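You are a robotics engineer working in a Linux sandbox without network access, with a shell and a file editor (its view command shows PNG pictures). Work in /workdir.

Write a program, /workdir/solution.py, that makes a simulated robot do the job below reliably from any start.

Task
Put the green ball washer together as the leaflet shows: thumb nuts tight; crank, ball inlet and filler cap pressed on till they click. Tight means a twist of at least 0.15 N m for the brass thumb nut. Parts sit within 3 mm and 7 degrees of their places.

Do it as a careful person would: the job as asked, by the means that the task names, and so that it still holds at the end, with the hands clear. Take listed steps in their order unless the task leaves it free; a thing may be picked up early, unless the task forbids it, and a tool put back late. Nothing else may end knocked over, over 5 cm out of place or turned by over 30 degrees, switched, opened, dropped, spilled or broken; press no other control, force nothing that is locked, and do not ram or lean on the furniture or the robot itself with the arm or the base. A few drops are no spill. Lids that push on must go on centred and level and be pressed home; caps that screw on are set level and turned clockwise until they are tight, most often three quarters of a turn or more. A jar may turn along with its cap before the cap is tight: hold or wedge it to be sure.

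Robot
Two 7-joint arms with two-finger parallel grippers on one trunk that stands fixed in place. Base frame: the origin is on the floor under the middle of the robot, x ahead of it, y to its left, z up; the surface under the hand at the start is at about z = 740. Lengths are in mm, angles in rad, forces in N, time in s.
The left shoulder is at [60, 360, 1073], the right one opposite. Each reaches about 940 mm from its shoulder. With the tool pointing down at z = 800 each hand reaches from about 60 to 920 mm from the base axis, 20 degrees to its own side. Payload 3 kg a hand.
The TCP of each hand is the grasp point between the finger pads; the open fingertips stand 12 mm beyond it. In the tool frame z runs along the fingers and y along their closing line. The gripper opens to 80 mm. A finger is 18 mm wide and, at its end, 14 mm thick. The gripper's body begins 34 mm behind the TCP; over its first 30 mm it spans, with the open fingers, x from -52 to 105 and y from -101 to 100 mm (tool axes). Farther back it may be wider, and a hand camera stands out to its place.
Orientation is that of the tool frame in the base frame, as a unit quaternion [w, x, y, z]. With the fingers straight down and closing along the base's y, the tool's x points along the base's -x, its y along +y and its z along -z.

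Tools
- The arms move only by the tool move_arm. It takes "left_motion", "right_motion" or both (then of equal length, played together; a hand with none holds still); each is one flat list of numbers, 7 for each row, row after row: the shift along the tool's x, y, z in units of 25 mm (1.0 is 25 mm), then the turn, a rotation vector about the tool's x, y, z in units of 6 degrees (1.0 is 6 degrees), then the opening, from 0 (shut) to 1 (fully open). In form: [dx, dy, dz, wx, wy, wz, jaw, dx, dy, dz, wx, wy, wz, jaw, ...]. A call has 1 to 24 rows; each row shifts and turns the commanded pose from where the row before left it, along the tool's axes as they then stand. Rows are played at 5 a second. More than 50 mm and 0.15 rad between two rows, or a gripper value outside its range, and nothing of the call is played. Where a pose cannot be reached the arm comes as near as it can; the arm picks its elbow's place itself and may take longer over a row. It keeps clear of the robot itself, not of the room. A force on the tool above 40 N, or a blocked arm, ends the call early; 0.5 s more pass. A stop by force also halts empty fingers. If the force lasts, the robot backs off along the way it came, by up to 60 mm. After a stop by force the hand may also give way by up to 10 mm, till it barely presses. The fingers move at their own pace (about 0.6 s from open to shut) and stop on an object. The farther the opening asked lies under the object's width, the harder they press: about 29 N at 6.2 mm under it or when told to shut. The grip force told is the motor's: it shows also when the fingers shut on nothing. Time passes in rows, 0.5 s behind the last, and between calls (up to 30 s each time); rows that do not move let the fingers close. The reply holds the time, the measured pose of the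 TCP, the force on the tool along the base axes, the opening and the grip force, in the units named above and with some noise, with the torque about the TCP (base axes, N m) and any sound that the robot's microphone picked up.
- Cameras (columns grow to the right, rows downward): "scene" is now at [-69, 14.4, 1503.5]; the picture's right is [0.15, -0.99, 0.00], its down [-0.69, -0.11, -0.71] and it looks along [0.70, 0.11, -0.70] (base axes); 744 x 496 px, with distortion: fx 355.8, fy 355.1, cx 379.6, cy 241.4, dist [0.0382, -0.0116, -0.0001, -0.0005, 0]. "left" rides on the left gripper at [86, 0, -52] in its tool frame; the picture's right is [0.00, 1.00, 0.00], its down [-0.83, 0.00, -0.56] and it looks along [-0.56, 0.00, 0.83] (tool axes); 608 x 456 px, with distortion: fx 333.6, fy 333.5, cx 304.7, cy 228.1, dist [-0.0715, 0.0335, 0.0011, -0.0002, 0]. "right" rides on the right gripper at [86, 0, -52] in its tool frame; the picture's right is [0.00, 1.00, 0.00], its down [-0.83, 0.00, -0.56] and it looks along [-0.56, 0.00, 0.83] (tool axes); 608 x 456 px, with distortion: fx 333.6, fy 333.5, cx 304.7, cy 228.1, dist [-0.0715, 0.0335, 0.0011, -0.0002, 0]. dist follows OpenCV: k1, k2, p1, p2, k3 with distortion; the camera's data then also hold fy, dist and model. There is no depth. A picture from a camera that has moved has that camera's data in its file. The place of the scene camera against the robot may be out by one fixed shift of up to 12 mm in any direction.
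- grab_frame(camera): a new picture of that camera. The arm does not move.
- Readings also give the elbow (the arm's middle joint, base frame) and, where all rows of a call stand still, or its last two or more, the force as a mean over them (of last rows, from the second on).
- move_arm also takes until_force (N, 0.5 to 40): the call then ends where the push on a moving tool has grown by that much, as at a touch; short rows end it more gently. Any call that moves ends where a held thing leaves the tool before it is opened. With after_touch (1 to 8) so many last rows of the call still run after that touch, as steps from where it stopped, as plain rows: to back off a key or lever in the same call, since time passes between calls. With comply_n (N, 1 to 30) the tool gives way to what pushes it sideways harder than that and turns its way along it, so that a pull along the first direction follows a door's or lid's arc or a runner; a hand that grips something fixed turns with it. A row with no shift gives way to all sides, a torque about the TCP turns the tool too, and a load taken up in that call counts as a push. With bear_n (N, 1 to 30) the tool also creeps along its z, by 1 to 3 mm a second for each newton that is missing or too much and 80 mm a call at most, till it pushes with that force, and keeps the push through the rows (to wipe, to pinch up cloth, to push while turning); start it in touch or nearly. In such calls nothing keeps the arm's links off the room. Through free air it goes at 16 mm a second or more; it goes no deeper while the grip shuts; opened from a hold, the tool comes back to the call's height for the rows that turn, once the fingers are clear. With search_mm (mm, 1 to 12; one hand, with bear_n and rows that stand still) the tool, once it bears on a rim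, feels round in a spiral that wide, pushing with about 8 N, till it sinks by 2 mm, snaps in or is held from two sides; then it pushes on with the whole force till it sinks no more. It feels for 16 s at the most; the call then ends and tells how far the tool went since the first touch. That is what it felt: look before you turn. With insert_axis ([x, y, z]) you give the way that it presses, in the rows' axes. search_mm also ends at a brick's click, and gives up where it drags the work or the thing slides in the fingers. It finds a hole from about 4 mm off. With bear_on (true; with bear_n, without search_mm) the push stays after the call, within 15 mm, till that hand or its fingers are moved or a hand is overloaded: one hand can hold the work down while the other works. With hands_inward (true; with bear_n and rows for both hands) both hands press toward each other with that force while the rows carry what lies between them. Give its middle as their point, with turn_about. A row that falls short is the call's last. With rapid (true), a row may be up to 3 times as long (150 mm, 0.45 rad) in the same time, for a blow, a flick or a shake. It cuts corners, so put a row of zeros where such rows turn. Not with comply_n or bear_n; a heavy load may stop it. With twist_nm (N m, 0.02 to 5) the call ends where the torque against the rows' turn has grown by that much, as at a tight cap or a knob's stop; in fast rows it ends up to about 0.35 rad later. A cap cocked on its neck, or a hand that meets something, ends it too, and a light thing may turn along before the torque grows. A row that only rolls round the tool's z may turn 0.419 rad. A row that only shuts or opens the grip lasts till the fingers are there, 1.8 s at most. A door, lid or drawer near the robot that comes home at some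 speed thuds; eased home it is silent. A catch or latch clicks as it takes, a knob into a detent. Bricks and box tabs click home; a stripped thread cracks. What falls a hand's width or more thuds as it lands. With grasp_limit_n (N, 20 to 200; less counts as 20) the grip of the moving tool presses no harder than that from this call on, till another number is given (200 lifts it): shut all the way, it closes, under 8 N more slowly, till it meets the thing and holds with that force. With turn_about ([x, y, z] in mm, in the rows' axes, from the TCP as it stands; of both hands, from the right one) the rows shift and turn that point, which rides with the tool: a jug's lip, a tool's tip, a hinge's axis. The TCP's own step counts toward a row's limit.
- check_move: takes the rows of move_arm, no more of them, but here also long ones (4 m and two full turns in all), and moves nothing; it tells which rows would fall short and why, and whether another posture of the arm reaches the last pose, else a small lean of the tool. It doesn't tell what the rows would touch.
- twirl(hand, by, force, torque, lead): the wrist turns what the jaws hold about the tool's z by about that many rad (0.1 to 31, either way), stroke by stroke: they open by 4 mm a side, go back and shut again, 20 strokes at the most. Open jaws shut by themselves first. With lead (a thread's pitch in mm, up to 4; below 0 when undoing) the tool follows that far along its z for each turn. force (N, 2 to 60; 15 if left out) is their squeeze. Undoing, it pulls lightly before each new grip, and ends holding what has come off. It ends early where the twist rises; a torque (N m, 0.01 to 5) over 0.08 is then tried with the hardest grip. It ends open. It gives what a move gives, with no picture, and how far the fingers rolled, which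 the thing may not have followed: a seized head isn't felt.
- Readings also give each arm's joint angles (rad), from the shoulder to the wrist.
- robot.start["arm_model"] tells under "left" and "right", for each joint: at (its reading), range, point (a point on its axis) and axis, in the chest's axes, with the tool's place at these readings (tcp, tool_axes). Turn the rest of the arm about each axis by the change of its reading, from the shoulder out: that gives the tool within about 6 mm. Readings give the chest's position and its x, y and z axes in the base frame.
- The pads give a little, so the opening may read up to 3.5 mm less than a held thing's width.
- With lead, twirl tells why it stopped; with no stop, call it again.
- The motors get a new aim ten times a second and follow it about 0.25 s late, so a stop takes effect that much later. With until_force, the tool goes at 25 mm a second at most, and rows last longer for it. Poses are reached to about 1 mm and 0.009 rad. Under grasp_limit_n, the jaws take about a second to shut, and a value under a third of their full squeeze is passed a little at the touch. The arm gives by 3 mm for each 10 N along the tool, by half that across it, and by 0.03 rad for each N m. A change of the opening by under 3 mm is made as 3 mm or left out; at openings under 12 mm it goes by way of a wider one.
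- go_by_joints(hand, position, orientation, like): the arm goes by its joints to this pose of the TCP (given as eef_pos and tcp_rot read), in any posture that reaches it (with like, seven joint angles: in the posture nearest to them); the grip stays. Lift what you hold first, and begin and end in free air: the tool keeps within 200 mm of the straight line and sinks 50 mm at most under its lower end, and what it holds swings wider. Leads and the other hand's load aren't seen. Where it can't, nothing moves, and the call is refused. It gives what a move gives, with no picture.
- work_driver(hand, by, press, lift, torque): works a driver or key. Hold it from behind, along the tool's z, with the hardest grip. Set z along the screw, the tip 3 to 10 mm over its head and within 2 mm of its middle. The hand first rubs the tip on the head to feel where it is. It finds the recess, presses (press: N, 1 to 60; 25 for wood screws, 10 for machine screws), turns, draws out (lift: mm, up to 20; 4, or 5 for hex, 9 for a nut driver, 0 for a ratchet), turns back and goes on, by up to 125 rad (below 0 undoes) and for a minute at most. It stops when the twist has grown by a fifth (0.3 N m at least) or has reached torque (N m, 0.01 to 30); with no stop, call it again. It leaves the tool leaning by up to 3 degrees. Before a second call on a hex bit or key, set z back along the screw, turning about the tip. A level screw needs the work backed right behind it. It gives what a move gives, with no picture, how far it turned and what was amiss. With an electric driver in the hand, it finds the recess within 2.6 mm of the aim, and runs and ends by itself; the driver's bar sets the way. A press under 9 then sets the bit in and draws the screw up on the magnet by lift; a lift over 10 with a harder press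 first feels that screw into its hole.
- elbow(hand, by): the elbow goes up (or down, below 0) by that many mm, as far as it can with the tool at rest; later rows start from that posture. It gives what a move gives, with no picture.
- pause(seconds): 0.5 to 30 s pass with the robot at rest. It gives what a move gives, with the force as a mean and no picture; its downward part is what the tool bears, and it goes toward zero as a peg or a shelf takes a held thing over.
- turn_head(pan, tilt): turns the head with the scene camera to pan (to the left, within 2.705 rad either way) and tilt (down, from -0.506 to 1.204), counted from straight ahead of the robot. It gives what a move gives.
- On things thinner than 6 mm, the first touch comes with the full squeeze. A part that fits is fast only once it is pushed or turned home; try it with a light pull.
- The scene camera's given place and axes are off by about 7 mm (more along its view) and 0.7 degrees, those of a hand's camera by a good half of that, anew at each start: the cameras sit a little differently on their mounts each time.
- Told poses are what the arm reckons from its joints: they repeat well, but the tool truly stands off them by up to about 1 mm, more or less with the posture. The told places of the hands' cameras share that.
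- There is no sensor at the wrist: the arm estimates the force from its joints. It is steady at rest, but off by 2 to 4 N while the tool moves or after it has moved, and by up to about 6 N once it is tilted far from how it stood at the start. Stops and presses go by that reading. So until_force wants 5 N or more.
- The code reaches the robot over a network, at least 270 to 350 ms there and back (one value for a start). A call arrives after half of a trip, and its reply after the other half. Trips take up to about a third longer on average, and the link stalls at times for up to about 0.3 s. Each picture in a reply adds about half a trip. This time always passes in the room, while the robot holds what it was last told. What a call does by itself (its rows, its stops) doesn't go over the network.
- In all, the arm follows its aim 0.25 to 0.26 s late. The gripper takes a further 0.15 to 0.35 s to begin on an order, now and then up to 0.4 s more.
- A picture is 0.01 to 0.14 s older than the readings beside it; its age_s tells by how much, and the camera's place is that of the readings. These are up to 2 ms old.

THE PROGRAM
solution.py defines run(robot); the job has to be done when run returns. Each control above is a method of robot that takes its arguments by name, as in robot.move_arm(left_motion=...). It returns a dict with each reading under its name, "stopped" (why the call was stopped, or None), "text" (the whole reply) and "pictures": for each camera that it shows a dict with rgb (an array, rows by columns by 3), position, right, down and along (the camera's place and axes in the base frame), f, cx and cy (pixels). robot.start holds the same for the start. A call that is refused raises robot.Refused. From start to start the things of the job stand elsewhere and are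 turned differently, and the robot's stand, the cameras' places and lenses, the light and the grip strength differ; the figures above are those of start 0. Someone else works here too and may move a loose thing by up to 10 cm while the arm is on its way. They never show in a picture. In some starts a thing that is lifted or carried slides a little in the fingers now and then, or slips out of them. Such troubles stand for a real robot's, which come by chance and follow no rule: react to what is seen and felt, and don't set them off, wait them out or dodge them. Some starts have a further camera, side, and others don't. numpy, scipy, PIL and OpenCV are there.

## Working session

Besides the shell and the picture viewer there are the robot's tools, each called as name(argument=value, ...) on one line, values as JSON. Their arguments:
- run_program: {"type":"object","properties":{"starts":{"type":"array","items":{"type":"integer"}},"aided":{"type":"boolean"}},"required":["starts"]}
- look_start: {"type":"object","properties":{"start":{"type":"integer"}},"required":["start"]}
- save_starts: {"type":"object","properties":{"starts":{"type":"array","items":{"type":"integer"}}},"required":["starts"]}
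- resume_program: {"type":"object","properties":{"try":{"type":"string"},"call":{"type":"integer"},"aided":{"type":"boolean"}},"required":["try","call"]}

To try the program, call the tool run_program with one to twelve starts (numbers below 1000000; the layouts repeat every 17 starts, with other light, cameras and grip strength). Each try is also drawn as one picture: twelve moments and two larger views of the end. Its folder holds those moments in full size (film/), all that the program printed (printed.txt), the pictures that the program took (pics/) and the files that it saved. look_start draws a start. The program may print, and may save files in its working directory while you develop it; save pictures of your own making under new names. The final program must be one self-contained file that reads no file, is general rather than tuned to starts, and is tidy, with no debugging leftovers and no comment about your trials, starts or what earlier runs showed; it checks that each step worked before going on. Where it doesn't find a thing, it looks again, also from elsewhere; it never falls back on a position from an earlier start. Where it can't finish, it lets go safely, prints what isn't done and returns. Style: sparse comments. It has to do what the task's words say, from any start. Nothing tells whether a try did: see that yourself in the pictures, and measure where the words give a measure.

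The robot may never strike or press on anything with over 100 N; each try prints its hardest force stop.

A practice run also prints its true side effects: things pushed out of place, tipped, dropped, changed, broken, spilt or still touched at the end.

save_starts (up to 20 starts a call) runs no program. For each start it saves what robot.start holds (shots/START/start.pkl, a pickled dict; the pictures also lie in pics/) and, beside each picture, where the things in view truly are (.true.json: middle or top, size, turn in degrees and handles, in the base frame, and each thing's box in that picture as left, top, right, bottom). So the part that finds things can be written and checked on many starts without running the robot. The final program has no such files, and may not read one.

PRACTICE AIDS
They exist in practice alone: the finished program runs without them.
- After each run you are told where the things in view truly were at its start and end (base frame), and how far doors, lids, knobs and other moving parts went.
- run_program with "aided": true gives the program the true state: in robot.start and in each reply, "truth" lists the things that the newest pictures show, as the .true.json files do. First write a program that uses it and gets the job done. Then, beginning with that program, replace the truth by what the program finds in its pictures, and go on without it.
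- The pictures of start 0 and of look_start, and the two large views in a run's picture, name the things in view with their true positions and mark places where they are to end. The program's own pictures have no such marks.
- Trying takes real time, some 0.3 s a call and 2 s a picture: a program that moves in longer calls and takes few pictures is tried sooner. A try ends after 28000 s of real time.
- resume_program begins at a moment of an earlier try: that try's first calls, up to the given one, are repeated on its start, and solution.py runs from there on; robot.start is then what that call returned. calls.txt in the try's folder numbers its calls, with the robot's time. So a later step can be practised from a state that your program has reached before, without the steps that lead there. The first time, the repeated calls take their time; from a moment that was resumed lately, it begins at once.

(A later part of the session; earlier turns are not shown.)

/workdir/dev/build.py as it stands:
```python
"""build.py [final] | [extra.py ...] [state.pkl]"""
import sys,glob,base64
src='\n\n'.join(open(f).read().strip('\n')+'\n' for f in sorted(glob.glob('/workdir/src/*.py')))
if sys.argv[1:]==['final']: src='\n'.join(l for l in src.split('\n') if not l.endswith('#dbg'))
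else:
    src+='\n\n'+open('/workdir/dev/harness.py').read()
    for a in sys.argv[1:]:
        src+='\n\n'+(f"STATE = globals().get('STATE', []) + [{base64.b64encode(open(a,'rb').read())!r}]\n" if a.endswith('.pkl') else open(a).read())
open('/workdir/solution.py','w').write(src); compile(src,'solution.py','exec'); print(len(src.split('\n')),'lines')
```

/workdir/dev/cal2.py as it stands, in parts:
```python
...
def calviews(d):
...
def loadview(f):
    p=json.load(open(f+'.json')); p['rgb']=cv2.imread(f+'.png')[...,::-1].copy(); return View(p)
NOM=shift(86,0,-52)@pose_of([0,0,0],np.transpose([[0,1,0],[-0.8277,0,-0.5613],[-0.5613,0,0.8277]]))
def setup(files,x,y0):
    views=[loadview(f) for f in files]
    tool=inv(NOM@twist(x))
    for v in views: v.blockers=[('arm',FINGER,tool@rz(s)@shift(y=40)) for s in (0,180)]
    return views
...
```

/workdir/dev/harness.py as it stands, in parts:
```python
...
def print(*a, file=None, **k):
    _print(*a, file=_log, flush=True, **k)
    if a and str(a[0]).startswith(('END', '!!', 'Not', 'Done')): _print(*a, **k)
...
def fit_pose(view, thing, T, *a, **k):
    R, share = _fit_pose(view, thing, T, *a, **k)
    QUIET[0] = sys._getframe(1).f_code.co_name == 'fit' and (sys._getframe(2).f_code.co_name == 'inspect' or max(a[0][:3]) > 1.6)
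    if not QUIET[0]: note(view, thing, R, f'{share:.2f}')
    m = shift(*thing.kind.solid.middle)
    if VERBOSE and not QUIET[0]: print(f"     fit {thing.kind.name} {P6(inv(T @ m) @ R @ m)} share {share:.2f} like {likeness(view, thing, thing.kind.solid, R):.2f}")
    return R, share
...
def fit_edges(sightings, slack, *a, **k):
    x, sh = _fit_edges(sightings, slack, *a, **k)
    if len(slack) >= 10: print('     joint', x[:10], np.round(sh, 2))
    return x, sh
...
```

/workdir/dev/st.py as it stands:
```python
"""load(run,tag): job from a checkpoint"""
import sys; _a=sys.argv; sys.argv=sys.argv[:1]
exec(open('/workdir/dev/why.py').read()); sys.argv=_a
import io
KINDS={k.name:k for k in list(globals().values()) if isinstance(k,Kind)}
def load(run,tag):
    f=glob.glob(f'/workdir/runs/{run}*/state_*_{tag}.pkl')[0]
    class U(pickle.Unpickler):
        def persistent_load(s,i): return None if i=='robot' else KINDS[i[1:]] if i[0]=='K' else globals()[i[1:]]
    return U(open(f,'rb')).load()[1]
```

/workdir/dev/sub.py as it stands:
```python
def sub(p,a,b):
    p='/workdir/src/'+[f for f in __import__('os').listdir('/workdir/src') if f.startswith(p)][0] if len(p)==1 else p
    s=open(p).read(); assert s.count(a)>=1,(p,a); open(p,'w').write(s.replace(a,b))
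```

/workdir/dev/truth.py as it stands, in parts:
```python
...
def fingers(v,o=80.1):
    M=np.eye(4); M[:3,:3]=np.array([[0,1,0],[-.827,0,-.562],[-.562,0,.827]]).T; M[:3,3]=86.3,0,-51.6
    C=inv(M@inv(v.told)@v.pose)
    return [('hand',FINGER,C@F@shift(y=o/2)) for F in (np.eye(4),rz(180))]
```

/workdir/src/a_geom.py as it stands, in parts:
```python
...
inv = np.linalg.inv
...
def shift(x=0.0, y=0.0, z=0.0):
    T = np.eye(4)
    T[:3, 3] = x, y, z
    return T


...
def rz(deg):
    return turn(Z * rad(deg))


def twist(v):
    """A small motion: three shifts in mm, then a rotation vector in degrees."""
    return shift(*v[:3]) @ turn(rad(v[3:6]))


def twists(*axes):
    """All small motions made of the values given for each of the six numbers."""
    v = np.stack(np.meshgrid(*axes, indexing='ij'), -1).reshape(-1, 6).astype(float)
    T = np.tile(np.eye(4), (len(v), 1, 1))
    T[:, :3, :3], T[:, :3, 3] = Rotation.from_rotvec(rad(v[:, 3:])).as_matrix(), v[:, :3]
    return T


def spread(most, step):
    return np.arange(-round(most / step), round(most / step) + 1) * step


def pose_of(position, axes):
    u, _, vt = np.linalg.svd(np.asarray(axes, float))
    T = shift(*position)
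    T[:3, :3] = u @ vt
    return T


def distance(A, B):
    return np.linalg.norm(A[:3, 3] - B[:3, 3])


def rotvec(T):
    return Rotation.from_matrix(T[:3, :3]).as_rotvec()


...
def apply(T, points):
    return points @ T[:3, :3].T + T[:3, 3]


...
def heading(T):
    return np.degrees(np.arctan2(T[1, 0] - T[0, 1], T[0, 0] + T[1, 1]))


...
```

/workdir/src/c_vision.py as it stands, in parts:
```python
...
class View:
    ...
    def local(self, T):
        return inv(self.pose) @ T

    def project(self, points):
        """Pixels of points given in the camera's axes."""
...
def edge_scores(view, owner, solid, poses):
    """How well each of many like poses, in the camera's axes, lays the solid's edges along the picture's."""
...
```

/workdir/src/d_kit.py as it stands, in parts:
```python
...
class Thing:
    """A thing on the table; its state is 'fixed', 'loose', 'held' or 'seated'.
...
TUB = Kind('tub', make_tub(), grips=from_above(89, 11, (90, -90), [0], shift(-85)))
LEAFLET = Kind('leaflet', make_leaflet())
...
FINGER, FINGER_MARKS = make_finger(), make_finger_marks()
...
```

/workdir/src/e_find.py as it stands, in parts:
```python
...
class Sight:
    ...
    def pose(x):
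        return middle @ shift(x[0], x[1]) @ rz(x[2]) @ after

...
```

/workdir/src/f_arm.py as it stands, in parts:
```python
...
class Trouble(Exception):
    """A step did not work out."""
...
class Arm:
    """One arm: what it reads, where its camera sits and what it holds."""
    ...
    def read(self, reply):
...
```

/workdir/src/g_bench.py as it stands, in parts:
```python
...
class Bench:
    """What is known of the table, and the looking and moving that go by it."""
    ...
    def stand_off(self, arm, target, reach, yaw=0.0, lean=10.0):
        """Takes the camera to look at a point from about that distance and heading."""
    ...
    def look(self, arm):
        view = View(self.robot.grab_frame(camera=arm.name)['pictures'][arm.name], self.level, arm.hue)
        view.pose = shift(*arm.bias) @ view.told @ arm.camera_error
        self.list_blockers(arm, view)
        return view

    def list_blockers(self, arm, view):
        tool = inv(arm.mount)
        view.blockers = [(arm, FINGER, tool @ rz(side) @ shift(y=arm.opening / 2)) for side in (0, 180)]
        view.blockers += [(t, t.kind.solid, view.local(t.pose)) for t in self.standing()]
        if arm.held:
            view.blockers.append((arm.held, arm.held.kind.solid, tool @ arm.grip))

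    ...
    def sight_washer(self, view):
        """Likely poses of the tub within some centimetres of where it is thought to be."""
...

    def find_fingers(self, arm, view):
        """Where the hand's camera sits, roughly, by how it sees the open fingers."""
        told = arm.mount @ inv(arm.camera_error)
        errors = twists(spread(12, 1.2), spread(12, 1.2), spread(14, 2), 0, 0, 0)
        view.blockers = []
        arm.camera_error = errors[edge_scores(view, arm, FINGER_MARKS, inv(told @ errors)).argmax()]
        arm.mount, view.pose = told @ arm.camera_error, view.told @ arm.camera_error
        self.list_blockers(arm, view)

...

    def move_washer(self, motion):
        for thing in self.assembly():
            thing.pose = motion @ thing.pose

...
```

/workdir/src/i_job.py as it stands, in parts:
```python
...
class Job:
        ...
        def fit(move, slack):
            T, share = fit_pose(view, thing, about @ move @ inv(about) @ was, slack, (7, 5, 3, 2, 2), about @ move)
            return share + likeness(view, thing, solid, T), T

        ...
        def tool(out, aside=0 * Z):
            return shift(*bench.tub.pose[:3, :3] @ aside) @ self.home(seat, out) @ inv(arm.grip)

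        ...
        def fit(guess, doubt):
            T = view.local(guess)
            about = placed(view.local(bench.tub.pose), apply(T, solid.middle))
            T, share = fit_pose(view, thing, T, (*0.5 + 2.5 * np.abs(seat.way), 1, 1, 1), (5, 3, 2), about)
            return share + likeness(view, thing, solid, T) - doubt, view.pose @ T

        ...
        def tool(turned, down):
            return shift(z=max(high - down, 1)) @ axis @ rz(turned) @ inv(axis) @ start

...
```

View /workdir/v/a.png

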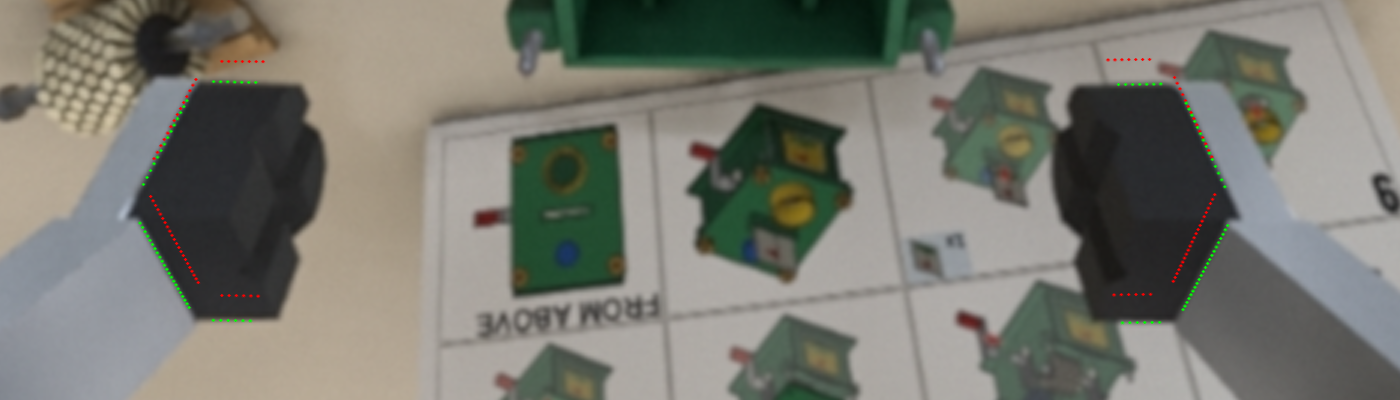

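```bash
cd /workdir; export OMP_NUM_THREADS=1 OPENBLAS_NUM_THREADS=1; cat > /tmp/t1.py <<'E'
exec(open('/workdir/dev/cal2.py').read())
np.set_printoptions(suppress=True,precision=2,linewidth=200)
for name,files,x in list(calviews('/workdir/runs/038_start208'))[:2]:
    views=setup(files,np.array([2.66,-0.56,-4.36,0,0,0]),50); tubs=[]
    for v in views:
        th=Thing(TUB,shift(720,50,740),'fixed')
        b=Bench.__new__(Bench); b.tub=th; b.things=[th]
        T,share=max((fit_pose(v,th,v.local(p),(4,4,4,1,1,2),(5,3,2,2)) for p in b.sight_washer(v)),key=lambda f:f[1]); tubs.append(T)
        print((v.pose@T)[:3,3],np.degrees(rotvec(v.pose@T)),share,(v.told@inv(NOM))[:3,3])
    rough=shift(720,50,740); corners=np.array(list(np.ndindex(2, 2, 2))) * (180, 110, 100) - (90, 55, 0)
    tub=lambda x: rough @ shift(*x[6:9]) @ rz(x[9])
    slack = np.array([4, 4, 4, 0.5, 0.5, 0.5, 30, 30, 2, 10])
    def misses(x):
        apart = [apply(view.told @ twist(x) @ T, corners) - apply(tub(x), corners) for view, T in zip(views, tubs)]
        return np.r_[np.ravel(apart), x / slack]
    x = least_squares(misses, np.zeros(10), loss='soft_l1').x; print('ls',x, np.abs(misses(x)[:-10]).reshape(5,-1).mean(1))
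    sightings = [(view, None, TUB.solid, lambda x, v=view: inv(v.told @ twist(x)) @ tub(x)) for view in views]
    x, sh = fit_edges(sightings, slack, (3, 2), x); print(x,np.array(sh))
    sightings += [(view, 'arm', FINGER_MARKS, lambda x: inv(NOM @ twist(x))) for view in views]
    x, sh = fit_edges(sightings, slack, (4, 3, 2), x); print(x,np.array(sh))
E
python3 /tmp/t1.py
```

```text
[722.76  47.06 737.35] [-0.05 -0.21 -0.25] 0.8361184038824341 [ 653.25   41.17 1017.68]
[716.78  46.77 737.37] [-0.17  0.13 -0.2 ] 0.8181571097693168 [711.21  65.65 937.12]
[721.61  54.69 737.8 ] [ 0.4   0.12 -0.22] 0.7713740866212266 [725.1   16.35 944.46]
[717.66  53.35 736.13] [ 0.24  0.47 -0.37] 0.8467324155073082 [701.84  58.51 957.5 ]
[723.64  46.32 738.29] [-0.07 -0.21 -0.37] 0.7741826337473561 [653.73  46.14 923.43]
ls [ 3.04  0.63 -5.96  0.26  0.03  0.06 -1.08  0.21  2.34 -0.32] [0.09 0.32 0.36 0.36 0.29]
[ 3.69  1.4  -6.81  0.33 -0.16 -0.31 -1.13 -0.07  3.19 -0.03] [0.83 0.66 0.47 0.84 0.72]
[ 3.37  1.65 -6.71  0.4  -0.08  0.26 -1.08 -0.09  3.09 -0.58] [0.81 0.69 0.45 0.84 0.63 0.35 0.36 0.34 0.37 0.31]
[722.62  47.28 737.28] [ 0.   -0.27 -0.25] 0.8457341776402141 [ 656.87   37.64 1012.37]
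[716.53  47.03 737.37] [-0.09  0.17 -0.21] 0.8201216862641201 [712.1   65.24 936.76]
[721.67  54.59 737.46] [ 0.42  0.19 -0.19] 0.7848490534846315 [726.17  16.03 943.93]
[717.73  53.53 736.22] [ 0.31  0.4  -0.36] 0.8321431887574054 [702.75  58.55 957.22]
[723.76  46.8  738.42] [ 0.04 -0.23 -0.37] 0.7985606269122381 [654.25  46.19 923.66]
ls [ 3.02  0.85 -6.22  0.26  0.04 -0.04 -1.12  0.36  2.63 -0.22] [0.12 0.35 0.26 0.33 0.24]
[ 3.6   1.12 -6.99  0.22 -0.11 -0.2  -1.2   0.21  3.53 -0.1 ] [0.84 0.74 0.73 0.78 0.77]
[ 3.27  1.64 -6.87  0.34 -0.04  0.23 -1.11  0.16  3.48 -0.48] [0.83 0.8  0.66 0.78 0.75 0.37 0.38 0.34 0.36 0.31]
```

```bash
cd /workdir; export OMP_NUM_THREADS=1 OPENBLAS_NUM_THREADS=1; cp -r src src_bak10; cat dev/sub.py; python3 - <<'E'
exec(open('/workdir/dev/sub.py').read())
s=open('/workdir/src/g_bench.py').read()
a=s.index("    def find_fingers(self, arm, view):"); b=s.index("    def move_washer(self, motion):")
new='''    def find_fingers(self, arm, views):
        """Where the hand's camera sits, roughly, by how it sees the open fingers."""
        told = arm.mount @ inv(arm.camera_error)
        errors = twists(spread(12, 1.2), spread(12, 1.2), spread(22, 2), 0, 0, 0)
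        for view in views:
            view.blockers = []
        error = errors[sum(edge_scores(view, arm, FINGER_MARKS, inv(told @ errors)) for view in views).argmax()]
        x, _ = fit_edges([(view, arm, FINGER_MARKS, lambda x: inv(told @ error @ twist(x))) for view in views],
                         (2, 2, 2, 0.1, 0.1, 0.1), (3, 2))
        arm.camera_error = error @ twist(x)
        arm.mount = told @ arm.camera_error
        for view in views:
            view.pose = view.told @ arm.camera_error
            self.list_blockers(arm, view)

    def place_tub(self, pose):
        self.leaflet.pose, self.tub.pose = shift(*(pose - self.tub.pose)[:3, 3]) @ self.leaflet.pose, pose

    def calibrate(self, arm):
        """Learns where the hand's camera truly sits, and where the tub stands, from several views of the tub."""
        views, tubs, tools = [], [], []
        for reach, yaw, lean in ((320, 0, 15), (230, 70, 0), (240, -95, 5), (250, -170, 25), (230, 0, -10), (280, -45, 0), (280, 30, 20)):
            if len(views) < 5 and self.stand_off(arm, self.tub.middle, reach, yaw * arm.side, lean):
                view = self.look(arm)
                if not views:
                    self.find_fingers(arm, [view])
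                T, share = max((fit_pose(view, self.tub, view.local(pose), (4, 4, 4, 1, 1, 2), (5, 3, 2, 2))
                                for pose in self.sight_washer(view)), key=lambda fit: fit[1])
                if share > 0.55:
                    arm.hue = view.hue
                    views.append(view)
                    tubs.append(T)
                    tools.append(arm.pose)
                    self.place_tub(shift(*(view.pose @ T)[:2, 3], self.level) @ rz(heading(view.pose @ T)))
        if len(views) < 3:
            raise Trouble('the tub was not seen well')
        self.find_fingers(arm, views)
        self.fit_camera(arm, views, tubs, tools)
        for view in views:
            view.pose = view.told @ arm.camera_error
            self.list_blockers(arm, view)
        poses = self.leaflet.pose @ twists(spread(27, 1.5), spread(16, 2), 0, 0, 0, spread(5, 0.5))
        self.leaflet.pose = poses[sum(edge_scores(view, self.leaflet, LEAFLET.solid, view.local(poses)) for view in views).argmax()]

    def fit_camera(self, arm, views, tubs, tools):
        """Fits the camera's mount and the tub's place together, given the tub in the camera's axes and the tool for each view."""
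        # The camera's told place is off the tool's by a fixed shift in the room, besides its mount.
        apart = np.concatenate([(tool - view.told)[:3, 3] for tool, view in zip(tools, views)] + [np.zeros(3)])
        terms = [np.c_[np.eye(3), tool[:3, :3]] for tool in tools] + [np.eye(3, 6) * (0.2, 0.2, 1, 0, 0, 0)]
        arm.bias = np.linalg.lstsq(np.concatenate(terms), apart, rcond=None)[0][:3]
        for view in views:
            view.told, view.blockers = shift(*arm.bias) @ view.told, view.blockers[:2]
        told = np.mean([inv(tool) @ view.told for tool, view in zip(tools, views)], 0)
        told = pose_of(told[:3, 3], told[:3, :3])
        corners, pads = np.array(list(np.ndindex(2, 2, 2))) * (180, 110, 100) - (90, 55, 0), np.array([45 * Y, -45 * Y])
        slack = np.array([4, 4, 6, 0.5, 0.5, 0.5, 30, 30, 2, 10])

        def tub(x):
            return self.tub.pose @ shift(*x[6:9]) @ rz(x[9])

        def misses(x):
            tub_apart = [apply(view.told @ twist(x) @ T, corners) - apply(tub(x), corners) for view, T in zip(views, tubs)]
            pads_apart = apply(told @ twist(x) @ inv(arm.mount), pads) - pads
            return np.r_[np.ravel(tub_apart), 6 * pads_apart.ravel(), x / slack]

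        sightings = [(view, None, TUB.solid, lambda x, v=view: inv(v.told @ twist(x)) @ tub(x)) for view in views]
        sightings += [(view, arm, FINGER_MARKS, lambda x: inv(told @ twist(x))) for view in views]
        x, shares = fit_edges(sightings, slack, (3, 3, 2, 2), least_squares(misses, np.zeros(10), loss='soft_l1').x)
        if np.mean(shares) < 0.65:
            raise Trouble('the views of the tub do not agree')
        arm.camera_error, arm.mount = twist(x), told @ twist(x)
        self.place_tub(tub(x))
        self.level = self.tub.pose[2, 3]

'''
open('/workdir/src/g_bench.py','w').write(s[:a]+new+s[b:])
E
cat dev/lib.py | head; cat > dev/cal3.py <<'E'
exec(open('/workdir/dev/cal2.py').read())
np.set_printoptions(suppress=True,precision=2,linewidth=200)
_fe=fit_edges
def fit_edges(s,slack,*a,**k):
    r=_fe(s,slack,*a,**k); LAST[:]=r; return r
LAST=[]
for pre in ARGS:
  for d in sorted(glob.glob(f'/workdir/runs/{pre}*')):
    if not os.path.exists(d+'/fits.pkl'): continue
    st=int(d.split('start')[-1]); y0=150 if st%17 in (7,9,12,14) else 50
    for name,files,x0 in calviews(d):
        arm=Arm.__new__(Arm); arm.mount=NOM; arm.camera_error=np.eye(4); arm.opening=80; arm.held=None
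        b=Bench.__new__(Bench); b.tub=Thing(TUB,shift(720,y0,740),'fixed'); b.leaflet=Thing(LEAFLET,shift(3000),'fixed'); b.things=[b.tub]; b.level=740
        views=[loadview(f) for f in files]; tubs=[]; keep=[]
        b.find_fingers(arm,views[:1]); e1=arm.camera_error
        for v in views:
            v.pose=v.told@arm.camera_error; b.list_blockers(arm,v)
            T,share=max((fit_pose(v,b.tub,v.local(p),(4,4,4,1,1,2),(5,3,2,2)) for p in b.sight_washer(v)),key=lambda f:f[1])
            if share>.55: tubs.append(T); keep.append(v)
        b.find_fingers(arm,keep); e2=arm.camera_error
        try: b.fit_camera(arm,keep,tubs,[v.told@inv(NOM) for v in keep])
        except Trouble: print('FAIL',end=' ')
        sh=np.array(LAST[1]); n=len(keep)
        print(st,name[0],n,'first',round(distance(e1,e2),1),'fing-joint',(e2-arm.camera_error)[:3,3].round(1),'new-old',(LAST[0][:6]-x0[:6]).round(1),'z',LAST[0][8].round(1),'sh %.2f %.2f %.2f'%(sh[:n].mean(),sh[:n].min(),sh[n:].mean()),flush=True)
E
python3 dev/build.py; (python3 dev/cal3.py 038 > /tmp/c1.txt 2>&1 & python3 dev/cal3.py 034 > /tmp/c2.txt 2>&1; wait); cat /tmp/c1.txt /tmp/c2.txt
```

```text
def sub(p,a,b):
    p='/workdir/src/'+[f for f in __import__('os').listdir('/workdir/src') if f.startswith(p)][0] if len(p)==1 else p
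    s=open(p).read(); assert s.count(a)>=1,(p,a); open(p,'w').write(s.replace(a,b))
import sys,glob,time,json,os,pickle; sys.path.insert(0,'/workdir/dev')
from mont import mont
for _f in sorted(glob.glob('/workdir/src/*.py')): exec(compile(open(_f).read(),_f,'exec'))
np.set_printoptions(suppress=True,precision=2,linewidth=200); spotted=note=lambda *a:None
CAL={0:{'right':np.array([-1.013,-0.718,-3.963,-.363,-.247,.222]),'left':np.array([2.135,-0.684,-1.02,-.547,.379,-.057])},
     7:{'right':np.array([2.489,-2.893,-4.444,-.103,-.548,.017]),'left':np.array([-4.301,1.965,2.829,-.197,-.336,.207])}}
def loadv(path,cal=True):
    p=json.load(open(path+'.json')); p['rgb']=cv2.imread(path+'.png')[...,::-1].copy(); v=View(p); v.name=path.split('/')[-1]
    v.hand=v.name.split('_')[1]
    if cal and v.hand!='scene': v.pose=v.told@twist(CAL[int(path.split('_start')[1].split('/')[0])][v.hand])
2485 lines
204 r 5 first 0.0 fing-joint [-0.5 -0.2  0.1] new-old [ 0.1 -0.6  0.3 -0.1 -0.   0. ] z 0.0 sh 0.82 0.79 0.96
204 l 5 first 0.1 fing-joint [ 0.4 -0.1  0.1] new-old [ 0.2  0.1  0.2  0.  -0.   0.1] z 0.2 sh 0.83 0.77 0.97
205 r 5 first 0.0 fing-joint [ 0.5 -0.2  0.1] new-old [ 0.4 -0.7  0.2 -0.1 -0.1  0.1] z 0.3 sh 0.82 0.79 0.96
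205 l 5 first 0.0 fing-joint [ 0.4 -0.5  0.4] new-old [-0.3 -0.6  0.9 -0.   0.1 -0. ] z -0.0 sh 0.84 0.79 0.97
206 r 5 first 0.0 fing-joint [ 0.   0.4 -0.2] new-old [-0.5 -0.7  0.5 -0.1  0.1  0. ] z 0.1 sh 0.83 0.81 0.97
206 l 5 first 0.0 fing-joint [ 0.1  0.2 -0.1] new-old [-0.   0.   0.1  0.   0.  -0. ] z -0.3 sh 0.81 0.71 0.98
207 r 5 first 0.0 fing-joint [-0.8  0.3 -0.2] new-old [ 0.2 -0.8  0.3 -0.2 -0.   0.1] z 0.6 sh 0.82 0.76 0.97
207 l 5 first 0.0 fing-joint [ 0.2 -0.5  0.2] new-old [ 0.2 -0.4  0.2 -0.1 -0.1  0. ] z 0.4 sh 0.80 0.76 0.97
208 r 5 first 0.0 fing-joint [-0.  -0.2  0.1] new-old [-0.5 -2.2  2.3 -0.3  0.1 -0.2] z 0.8 sh 0.65 0.40 0.97
208 r 5 first 0.0 fing-joint [ 0.  -0.2  0.1] new-old [-0.3 -2.3  2.5 -0.3  0.1 -0.3] z 0.8 sh 0.70 0.55 0.97
208 r 5 first 0.0 fing-joint [ 0.1 -0.2  0.1] new-old [ 0.9 -1.9  2.1 -0.3 -0.2  0.2] z 0.9 sh 0.69 0.44 0.97
209 r 5 first 0.4 fing-joint [-0.2  0.2 -0.1] new-old [ 0.2 -0.8  0.3 -0.1 -0.   0.1] z 0.7 sh 0.85 0.83 0.95
209 l 5 first 0.1 fing-joint [ 0.8  0.2 -0.1] new-old [ 0.4 -0.2 -0.1 -0.  -0.1  0.1] z 0.6 sh 0.84 0.81 0.97
210 r 5 first 0.1 fing-joint [-0.5 -0.2  0.1] new-old [ 0.  -0.3  0.1 -0.1 -0.   0. ] z -0.1 sh 0.81 0.79 0.97
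210 l 5 first 0.0 fing-joint [ 0.5  1.  -0.5] new-old [-0.4 -0.6  0.1 -0.1  0.1 -0.1] z 0.6 sh 0.82 0.77 0.96
211 r 5 first 0.2 fing-joint [ 0.2  0.2 -0.1] new-old [-0.1 -1.   0.5 -0.2  0.   0. ] z -0.4 sh 0.84 0.78 0.82
211 l 5 first 0.0 fing-joint [ 0.1 -0.5  0.2] new-old [ 0.2 -0.6 -0.1 -0.1 -0.   0.1] z -0.4 sh 0.79 0.72 0.98
212 r 5 first 0.0 fing-joint [ 0.3  0.3 -0.2] new-old [-0.2 -0.5  0.2 -0.1  0.  -0. ] z 0.4 sh 0.85 0.80 0.97
212 l 5 first 0.1 fing-joint [-0.4  0.1 -0.1] new-old [-0.  -0.6  0.  -0.1  0.   0. ] z 1.2 sh 0.82 0.78 0.96
213 r 5 first 0.0 fing-joint [-0.2 -0.3  0.1] new-old [-0.3 -0.6  0.2 -0.1  0.1  0. ] z 0.7 sh 0.84 0.78 0.96
213 l 5 first 0.7 fing-joint [0.2 1.2 0.2] new-old [ 0.1 -0.5  0.1 -0.1 -0.   0.1] z 0.6 sh 0.82 0.80 0.81
214 r 5 first 0.1 fing-joint [ 0.7 -0.1  0. ] new-old [-0.1 -0.6  0.3 -0.1  0.   0.1] z 0.1 sh 0.85 0.81 0.96
214 l 5 first 0.1 fing-joint [-0.3 -0.5  0.2] new-old [-0.5 -0.5  0.1 -0.1  0.1 -0. ] z 0.6 sh 0.76 0.49 0.98
215 r 5 first 0.0 fing-joint [ 0.6  0.2 -0.1] new-old [ 0.4 -0.5  0.4 -0.1 -0.1  0.1] z 0.2 sh 0.83 0.81 0.97
215 l 5 first 0.1 fing-joint [ 0.3 -0.3  0.1] new-old [ 0.2 -0.4  0.1 -0.1 -0.  -0. ] z 0.8 sh 0.81 0.75 0.98
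130 r 5 first 0.0 fing-joint [ 0.9 -0.5  0.1] new-old [-0.1 -0.5  0.3 -0.1  0.  -0. ] z 0.4 sh 0.81 0.76 0.92
130 l 5 first 0.1 fing-joint [0.9 0.1 0. ] new-old [ 0.1 -0.3 -0.  -0.1 -0.   0. ] z 0.8 sh 0.83 0.81 0.97
131 r 5 first 0.2 fing-joint [ 0.4  0.3 -0.1] new-old [-0.2 -0.6  0.3 -0.1  0.  -0. ] z 0.1 sh 0.83 0.77 0.97
131 l 5 first 0.1 fing-joint [ 0.6 -0.1  0.1] new-old [ 0.  -0.5 -0.1 -0.1  0.   0. ] z 0.7 sh 0.84 0.80 0.98
133 r 5 first 0.1 fing-joint [ 0.2  0.5 -0.2] new-old [ 0.4 -0.9  0.6 -0.2 -0.1  0.1] z -0.2 sh 0.83 0.78 0.95
133 l 5 first 0.1 fing-joint [-0.1  0.4 -0.2] new-old [ 0.1 -0.6 -0.  -0.1 -0.   0.1] z 0.7 sh 0.83 0.81 0.97
138 r 5 first 0.0 fing-joint [-2.4  1.4  3.3] new-old [ 0.6 -1.   0.8 -0.2 -0.1  0.2] z -0.4 sh 0.84 0.80 0.83
138 r 5 first 0.0 fing-joint [-2.4  1.3  3.4] new-old [-0.  -0.2  0.3 -0.   0.  -0. ] z -0.5 sh 0.85 0.82 0.83
138 l 5 first 0.0 fing-joint [ 1.  -0.4  0.2] new-old [ 0.3 -0.4 -0.  -0.1 -0.1  0. ] z 0.6 sh 0.80 0.78 0.97
140 r 5 first 0.1 fing-joint [-0.2 -0.4  0.2] new-old [-0.1 -0.9  0.2 -0.2  0.  -0.1] z 0.3 sh 0.83 0.79 0.96
140 l 5 first 0.1 fing-joint [ 0.7 -0.3  0.2] new-old [-0.3 -0.8 -0.1 -0.2  0.1 -0. ] z 0.5 sh 0.82 0.80 0.97
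145 r 5 first 0.1 fing-joint [ 0.4 -0.6  0.2] new-old [-0.1 -0.4  0.3 -0.   0.  -0. ] z -0.1 sh 0.83 0.78 0.97
145 l 5 first 0.0 fing-joint [ 0.3  0.6 -0.2] new-old [ 0.3 -0.4 -0.  -0.1 -0.1  0. ] z 0.5 sh 0.82 0.80 0.96
149 r 5 first 0.1 fing-joint [ 0.3  0.7 -0.3] new-old [-0.2 -0.3  0.1 -0.   0.1 -0. ] z 0.5 sh 0.81 0.78 0.96
149 l 5 first 0.1 fing-joint [-0.  -0.6  0.3] new-old [ 0.1 -0.3  0.1 -0.1 -0.  -0. ] z -0.3 sh 0.84 0.82 0.97
151 r 5 first 0.1 fing-joint [ 0.1  0.6 -0.3] new-old [ 0.  -0.7  0.4 -0.1 -0.   0. ] z -0.3 sh 0.85 0.82 0.97
151 l 5 first 0.0 fing-joint [ 0.5  0.  -0. ] new-old [-0.  -0.7  0.1 -0.1  0.   0. ] z 1.5 sh 0.83 0.80 0.97
153 r 5 first 0.0 fing-joint [ 0.3  0.1 -0.1] new-old [ 0.2 -0.6  0.3 -0.1 -0.   0.1] z 0.7 sh 0.82 0.78 0.96
153 l 5 first 0.1 fing-joint [ 0.7  0.  -0.1] new-old [-0.2 -0.6  0.2 -0.1  0.  -0. ] z 0.6 sh 0.82 0.79 0.97
154 r 5 first 0.1 fing-joint [ 0.4 -0.5  0.2] new-old [-0.2 -0.5  0.3 -0.1  0.   0.1] z 0.5 sh 0.85 0.82 0.97
154 l 5 first 0.0 fing-joint [ 0.6 -0.   0. ] new-old [-0.2 -0.2 -0.  -0.   0.1 -0. ] z 0.6 sh 0.81 0.76 0.97
156 r 5 first 0.0 fing-joint [ 0.   0.3 -0.1] new-old [ 0.1 -0.6  0.5 -0.1 -0.   0. ] z 0.0 sh 0.85 0.82 0.97
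156 l 5 first 0.1 fing-joint [ 0.8  0.3 -0.1] new-old [ 0.2 -0.  -0.  -0.  -0.1 -0.1] z 0.3 sh 0.80 0.74 0.97
158 r 5 first 0.1 fing-joint [-1.   0.2 -0. ] new-old [ 0.1 -0.5  0.4 -0.1 -0.   0. ] z -0.0 sh 0.85 0.81 0.96
158 l 5 first 0.0 fing-joint [ 0.4 -0.1  0.1] new-old [-0.2 -0.4 -0.  -0.1  0.   0. ] z 0.5 sh 0.79 0.75 0.97
```

```bash
cd /workdir; export OMP_NUM_THREADS=1 OPENBLAS_NUM_THREADS=1; cat > /tmp/t1.py <<'E'
exec(open('/workdir/dev/cal2.py').read())
ims=[]
for run,k in (('034_start138',1),('038_start213',1),('038_start211',0)):
    name,files,x=list(calviews('/workdir/runs/'+run))[k]
    views=[loadview(f) for f in files]
    arm=Arm.__new__(Arm); arm.mount=NOM; arm.camera_error=np.eye(4); arm.opening=80; arm.held=None
    b=Bench.__new__(Bench); b.things=[]; b.find_fingers(arm,views); print(arm.camera_error[:3,3],x)
    v=views[1]
    im=cv2.resize(v.rgb[...,::-1],None,fx=3,fy=3,interpolation=cv2.INTER_CUBIC)
    for T,c in ((NOM@twist(x),(0,0,255)),(arm.mount,(0,255,0))):
        for p in v.project(apply(inv(T),FINGER_MARKS.edges[:,:3])): cv2.circle(im,tuple(np.round((p+.5)*3*16).astype(int)),14,c,-1,cv2.LINE_AA,4)
    ims.append(im[930:1360,150:1700])
cv2.imwrite('/workdir/v/a.png',np.vstack(ims))
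E
python3 /tmp/t1.py
```

```text
[-3.64  0.22 16.13] [-1.24 -0.9  12.49  0.31 -0.15 -0.08 -0.72 -0.4  -0.17 -0.04]
[-1.09 -1.07  9.5 ] [-1.33 -1.8   9.16 -0.44  0.29 -0.25 -0.01  0.57 -0.12  0.37]
[ 0.8  -5.44  4.22] [ 0.66 -4.66  3.8   0.02  0.27  0.19 -0.25  1.    0.09  0.04]
```

View /workdir/v/a.png

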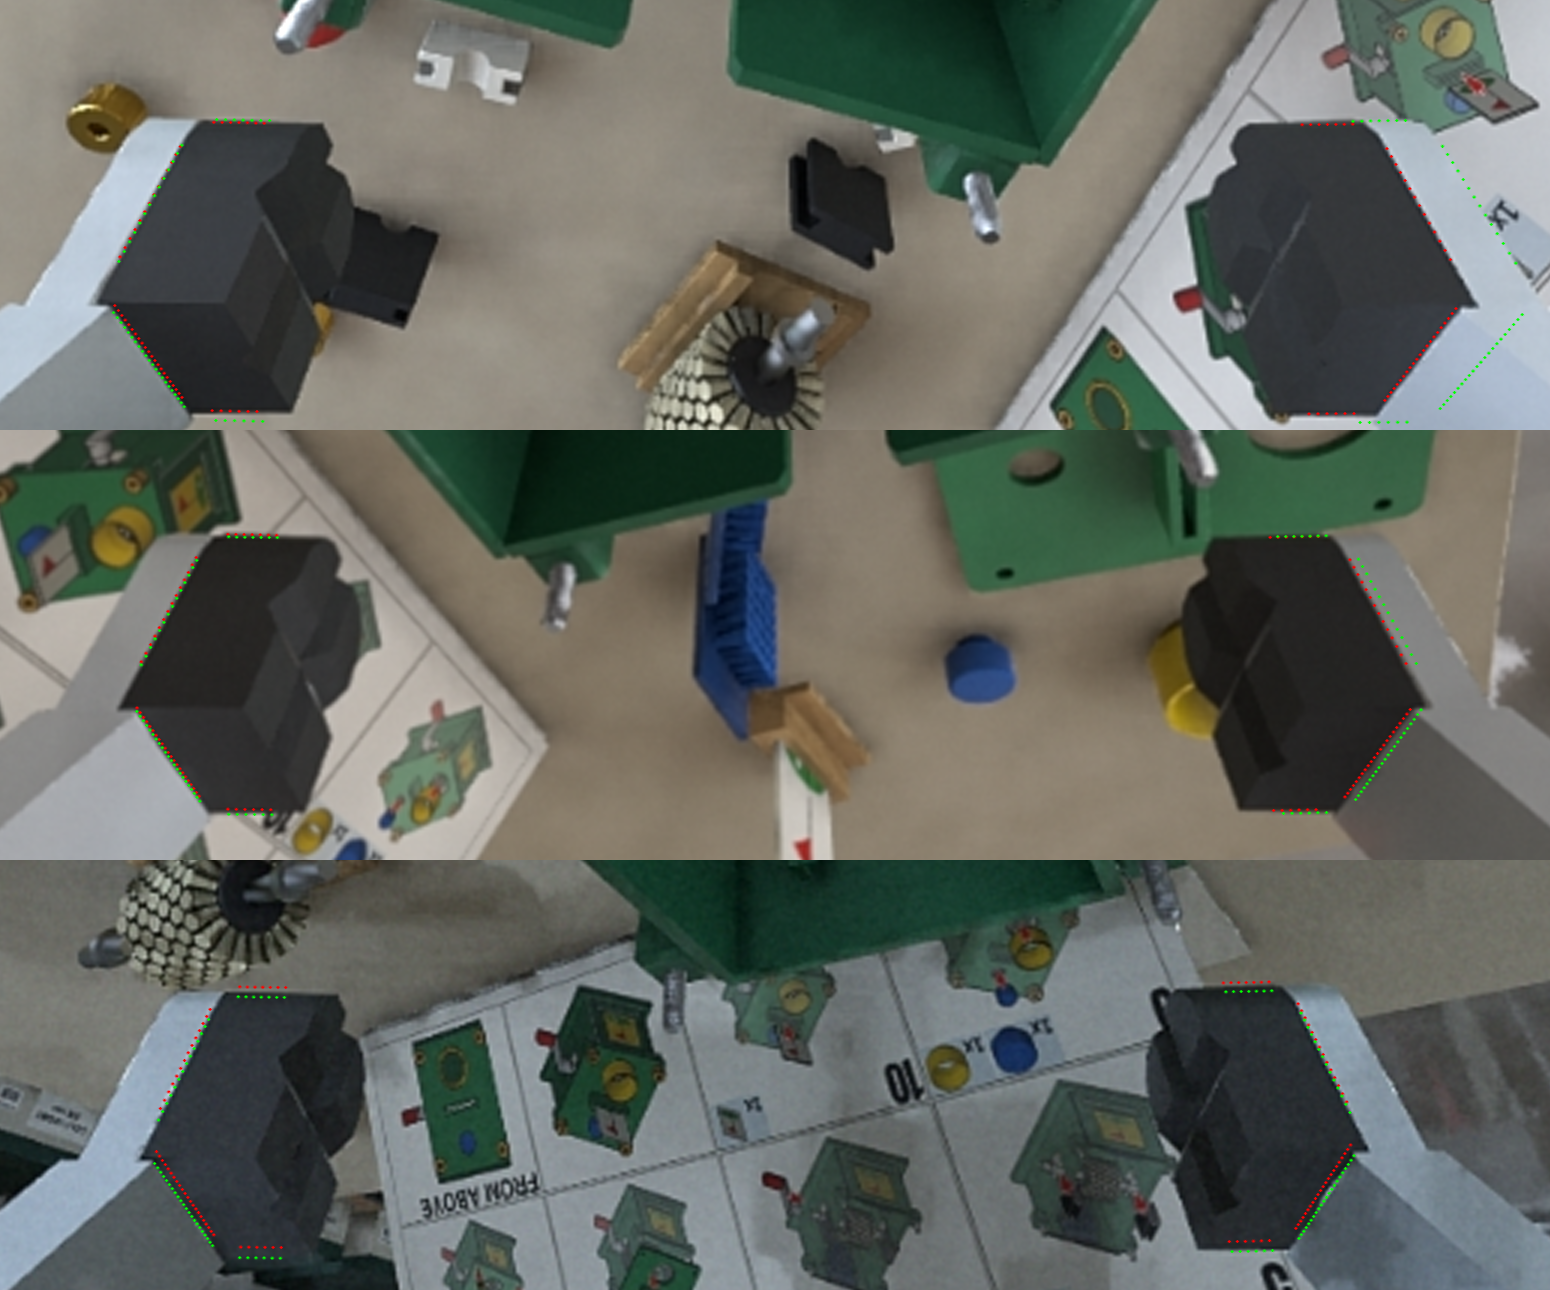

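```bash
cd /workdir; export OMP_NUM_THREADS=1 OPENBLAS_NUM_THREADS=1; python3 - <<'E'
exec(open('/workdir/dev/sub.py').read())
sub('g','''        errors = twists(spread(12, 1.2), spread(12, 1.2), spread(22, 2), 0, 0, 0)
        for view in views:
            view.blockers = []
        error = errors[sum(edge_scores(view, arm, FINGER_MARKS, inv(told @ errors)) for view in views).argmax()]
        x, _ = fit_edges([(view, arm, FINGER_MARKS, lambda x: inv(told @ error @ twist(x))) for view in views],
                         (2, 2, 2, 0.1, 0.1, 0.1), (3, 2))
        arm.camera_error = error @ twist(x)
        arm.mount = told @ arm.camera_error
''','''        errors = twists(spread(12, 0.8), spread(12, 0.8), spread(21, 1.5), 0, 0, 0)
        for view in views:
            view.blockers = []
        scores = sum(edge_scores(view, arm, FINGER_MARKS, inv(told @ errors)) for view in views)
        sightings = [(view, arm, FINGER_MARKS, lambda x: inv(told @ twist(x))) for view in views]
        x, _ = max((fit_edges(sightings, (8, 8, 12, 0.2, 0.2, 0.4), (4, 3, 2), [*errors[k, :3, 3], 0, 0, 0])
                    for k in np.argsort(-scores)[:20]), key=lambda fit: sum(fit[1]))
        arm.camera_error, arm.mount = twist(x), told @ twist(x)
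''')
E
(time python3 dev/cal3.py 038 031 > /tmp/c1.txt 2>&1 & python3 dev/cal3.py 034 033 > /tmp/c2.txt 2>&1; wait); cat /tmp/c1.txt /tmp/c2.txt | wc -l;  cat /tmp/c1.txt /tmp/c2.txt | awk '{if ($5>0.3 || $NF<0.9 || $(NF-1)<0.7 || /FAIL/) print}'
```

```text
80
208 r 5 first 0.1 fing-joint [-0.2 -0.2  0.1] new-old [-0.5 -2.2  2.3 -0.3  0.1 -0.2] z 0.8 sh 0.65 0.40 0.97
208 r 5 first 0.1 fing-joint [-0.1 -0.1  0.1] new-old [-0.3 -2.3  2.5 -0.3  0.1 -0.3] z 0.8 sh 0.70 0.55 0.97
208 r 5 first 0.1 fing-joint [-0.1 -0.1  0.1] new-old [ 0.9 -1.9  2.1 -0.3 -0.2  0.2] z 0.9 sh 0.69 0.44 0.97
210 r 5 first 0.4 fing-joint [-0.2 -0.2  0.1] new-old [ 0.  -0.3  0.1 -0.1 -0.   0. ] z -0.1 sh 0.81 0.79 0.97
211 r 5 first 0.1 fing-joint [ 0.4  0.2 -0.1] new-old [-0.1 -1.   0.5 -0.2  0.   0. ] z -0.4 sh 0.84 0.79 0.82
213 l 5 first 0.3 fing-joint [ 0.8  0.5 -0.2] new-old [ 0.1 -0.5  0.1 -0.1 -0.   0.1] z 0.6 sh 0.82 0.80 0.81
214 l 5 first 0.4 fing-joint [-0.2 -0.3  0.2] new-old [-0.5 -0.5  0.1 -0.1  0.1 -0. ] z 0.6 sh 0.76 0.49 0.98
Traceback (most recent call last):
  File "/workdir/dev/cal3.py", line 11, in <module>
  File "<string>", line 16, in calviews
138 r 5 first 0.1 fing-joint [-0.5 -0.4  0.2] new-old [ 0.6 -1.   0.8 -0.2 -0.1  0.2] z -0.4 sh 0.84 0.80 0.83
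138 r 5 first 0.1 fing-joint [-0.4 -0.5  0.3] new-old [-0.  -0.2  0.3 -0.   0.  -0. ] z -0.5 sh 0.85 0.82 0.83
150 r 5 first 0.2 fing-joint [ 0.3  0.  -0. ] new-old [-0.1 -0.5  0.3 -0.1  0.  -0. ] z 0.6 sh 0.82 0.78 0.82
real	2m32.504s
user	2m9.069s
sys	0m15.850s
```

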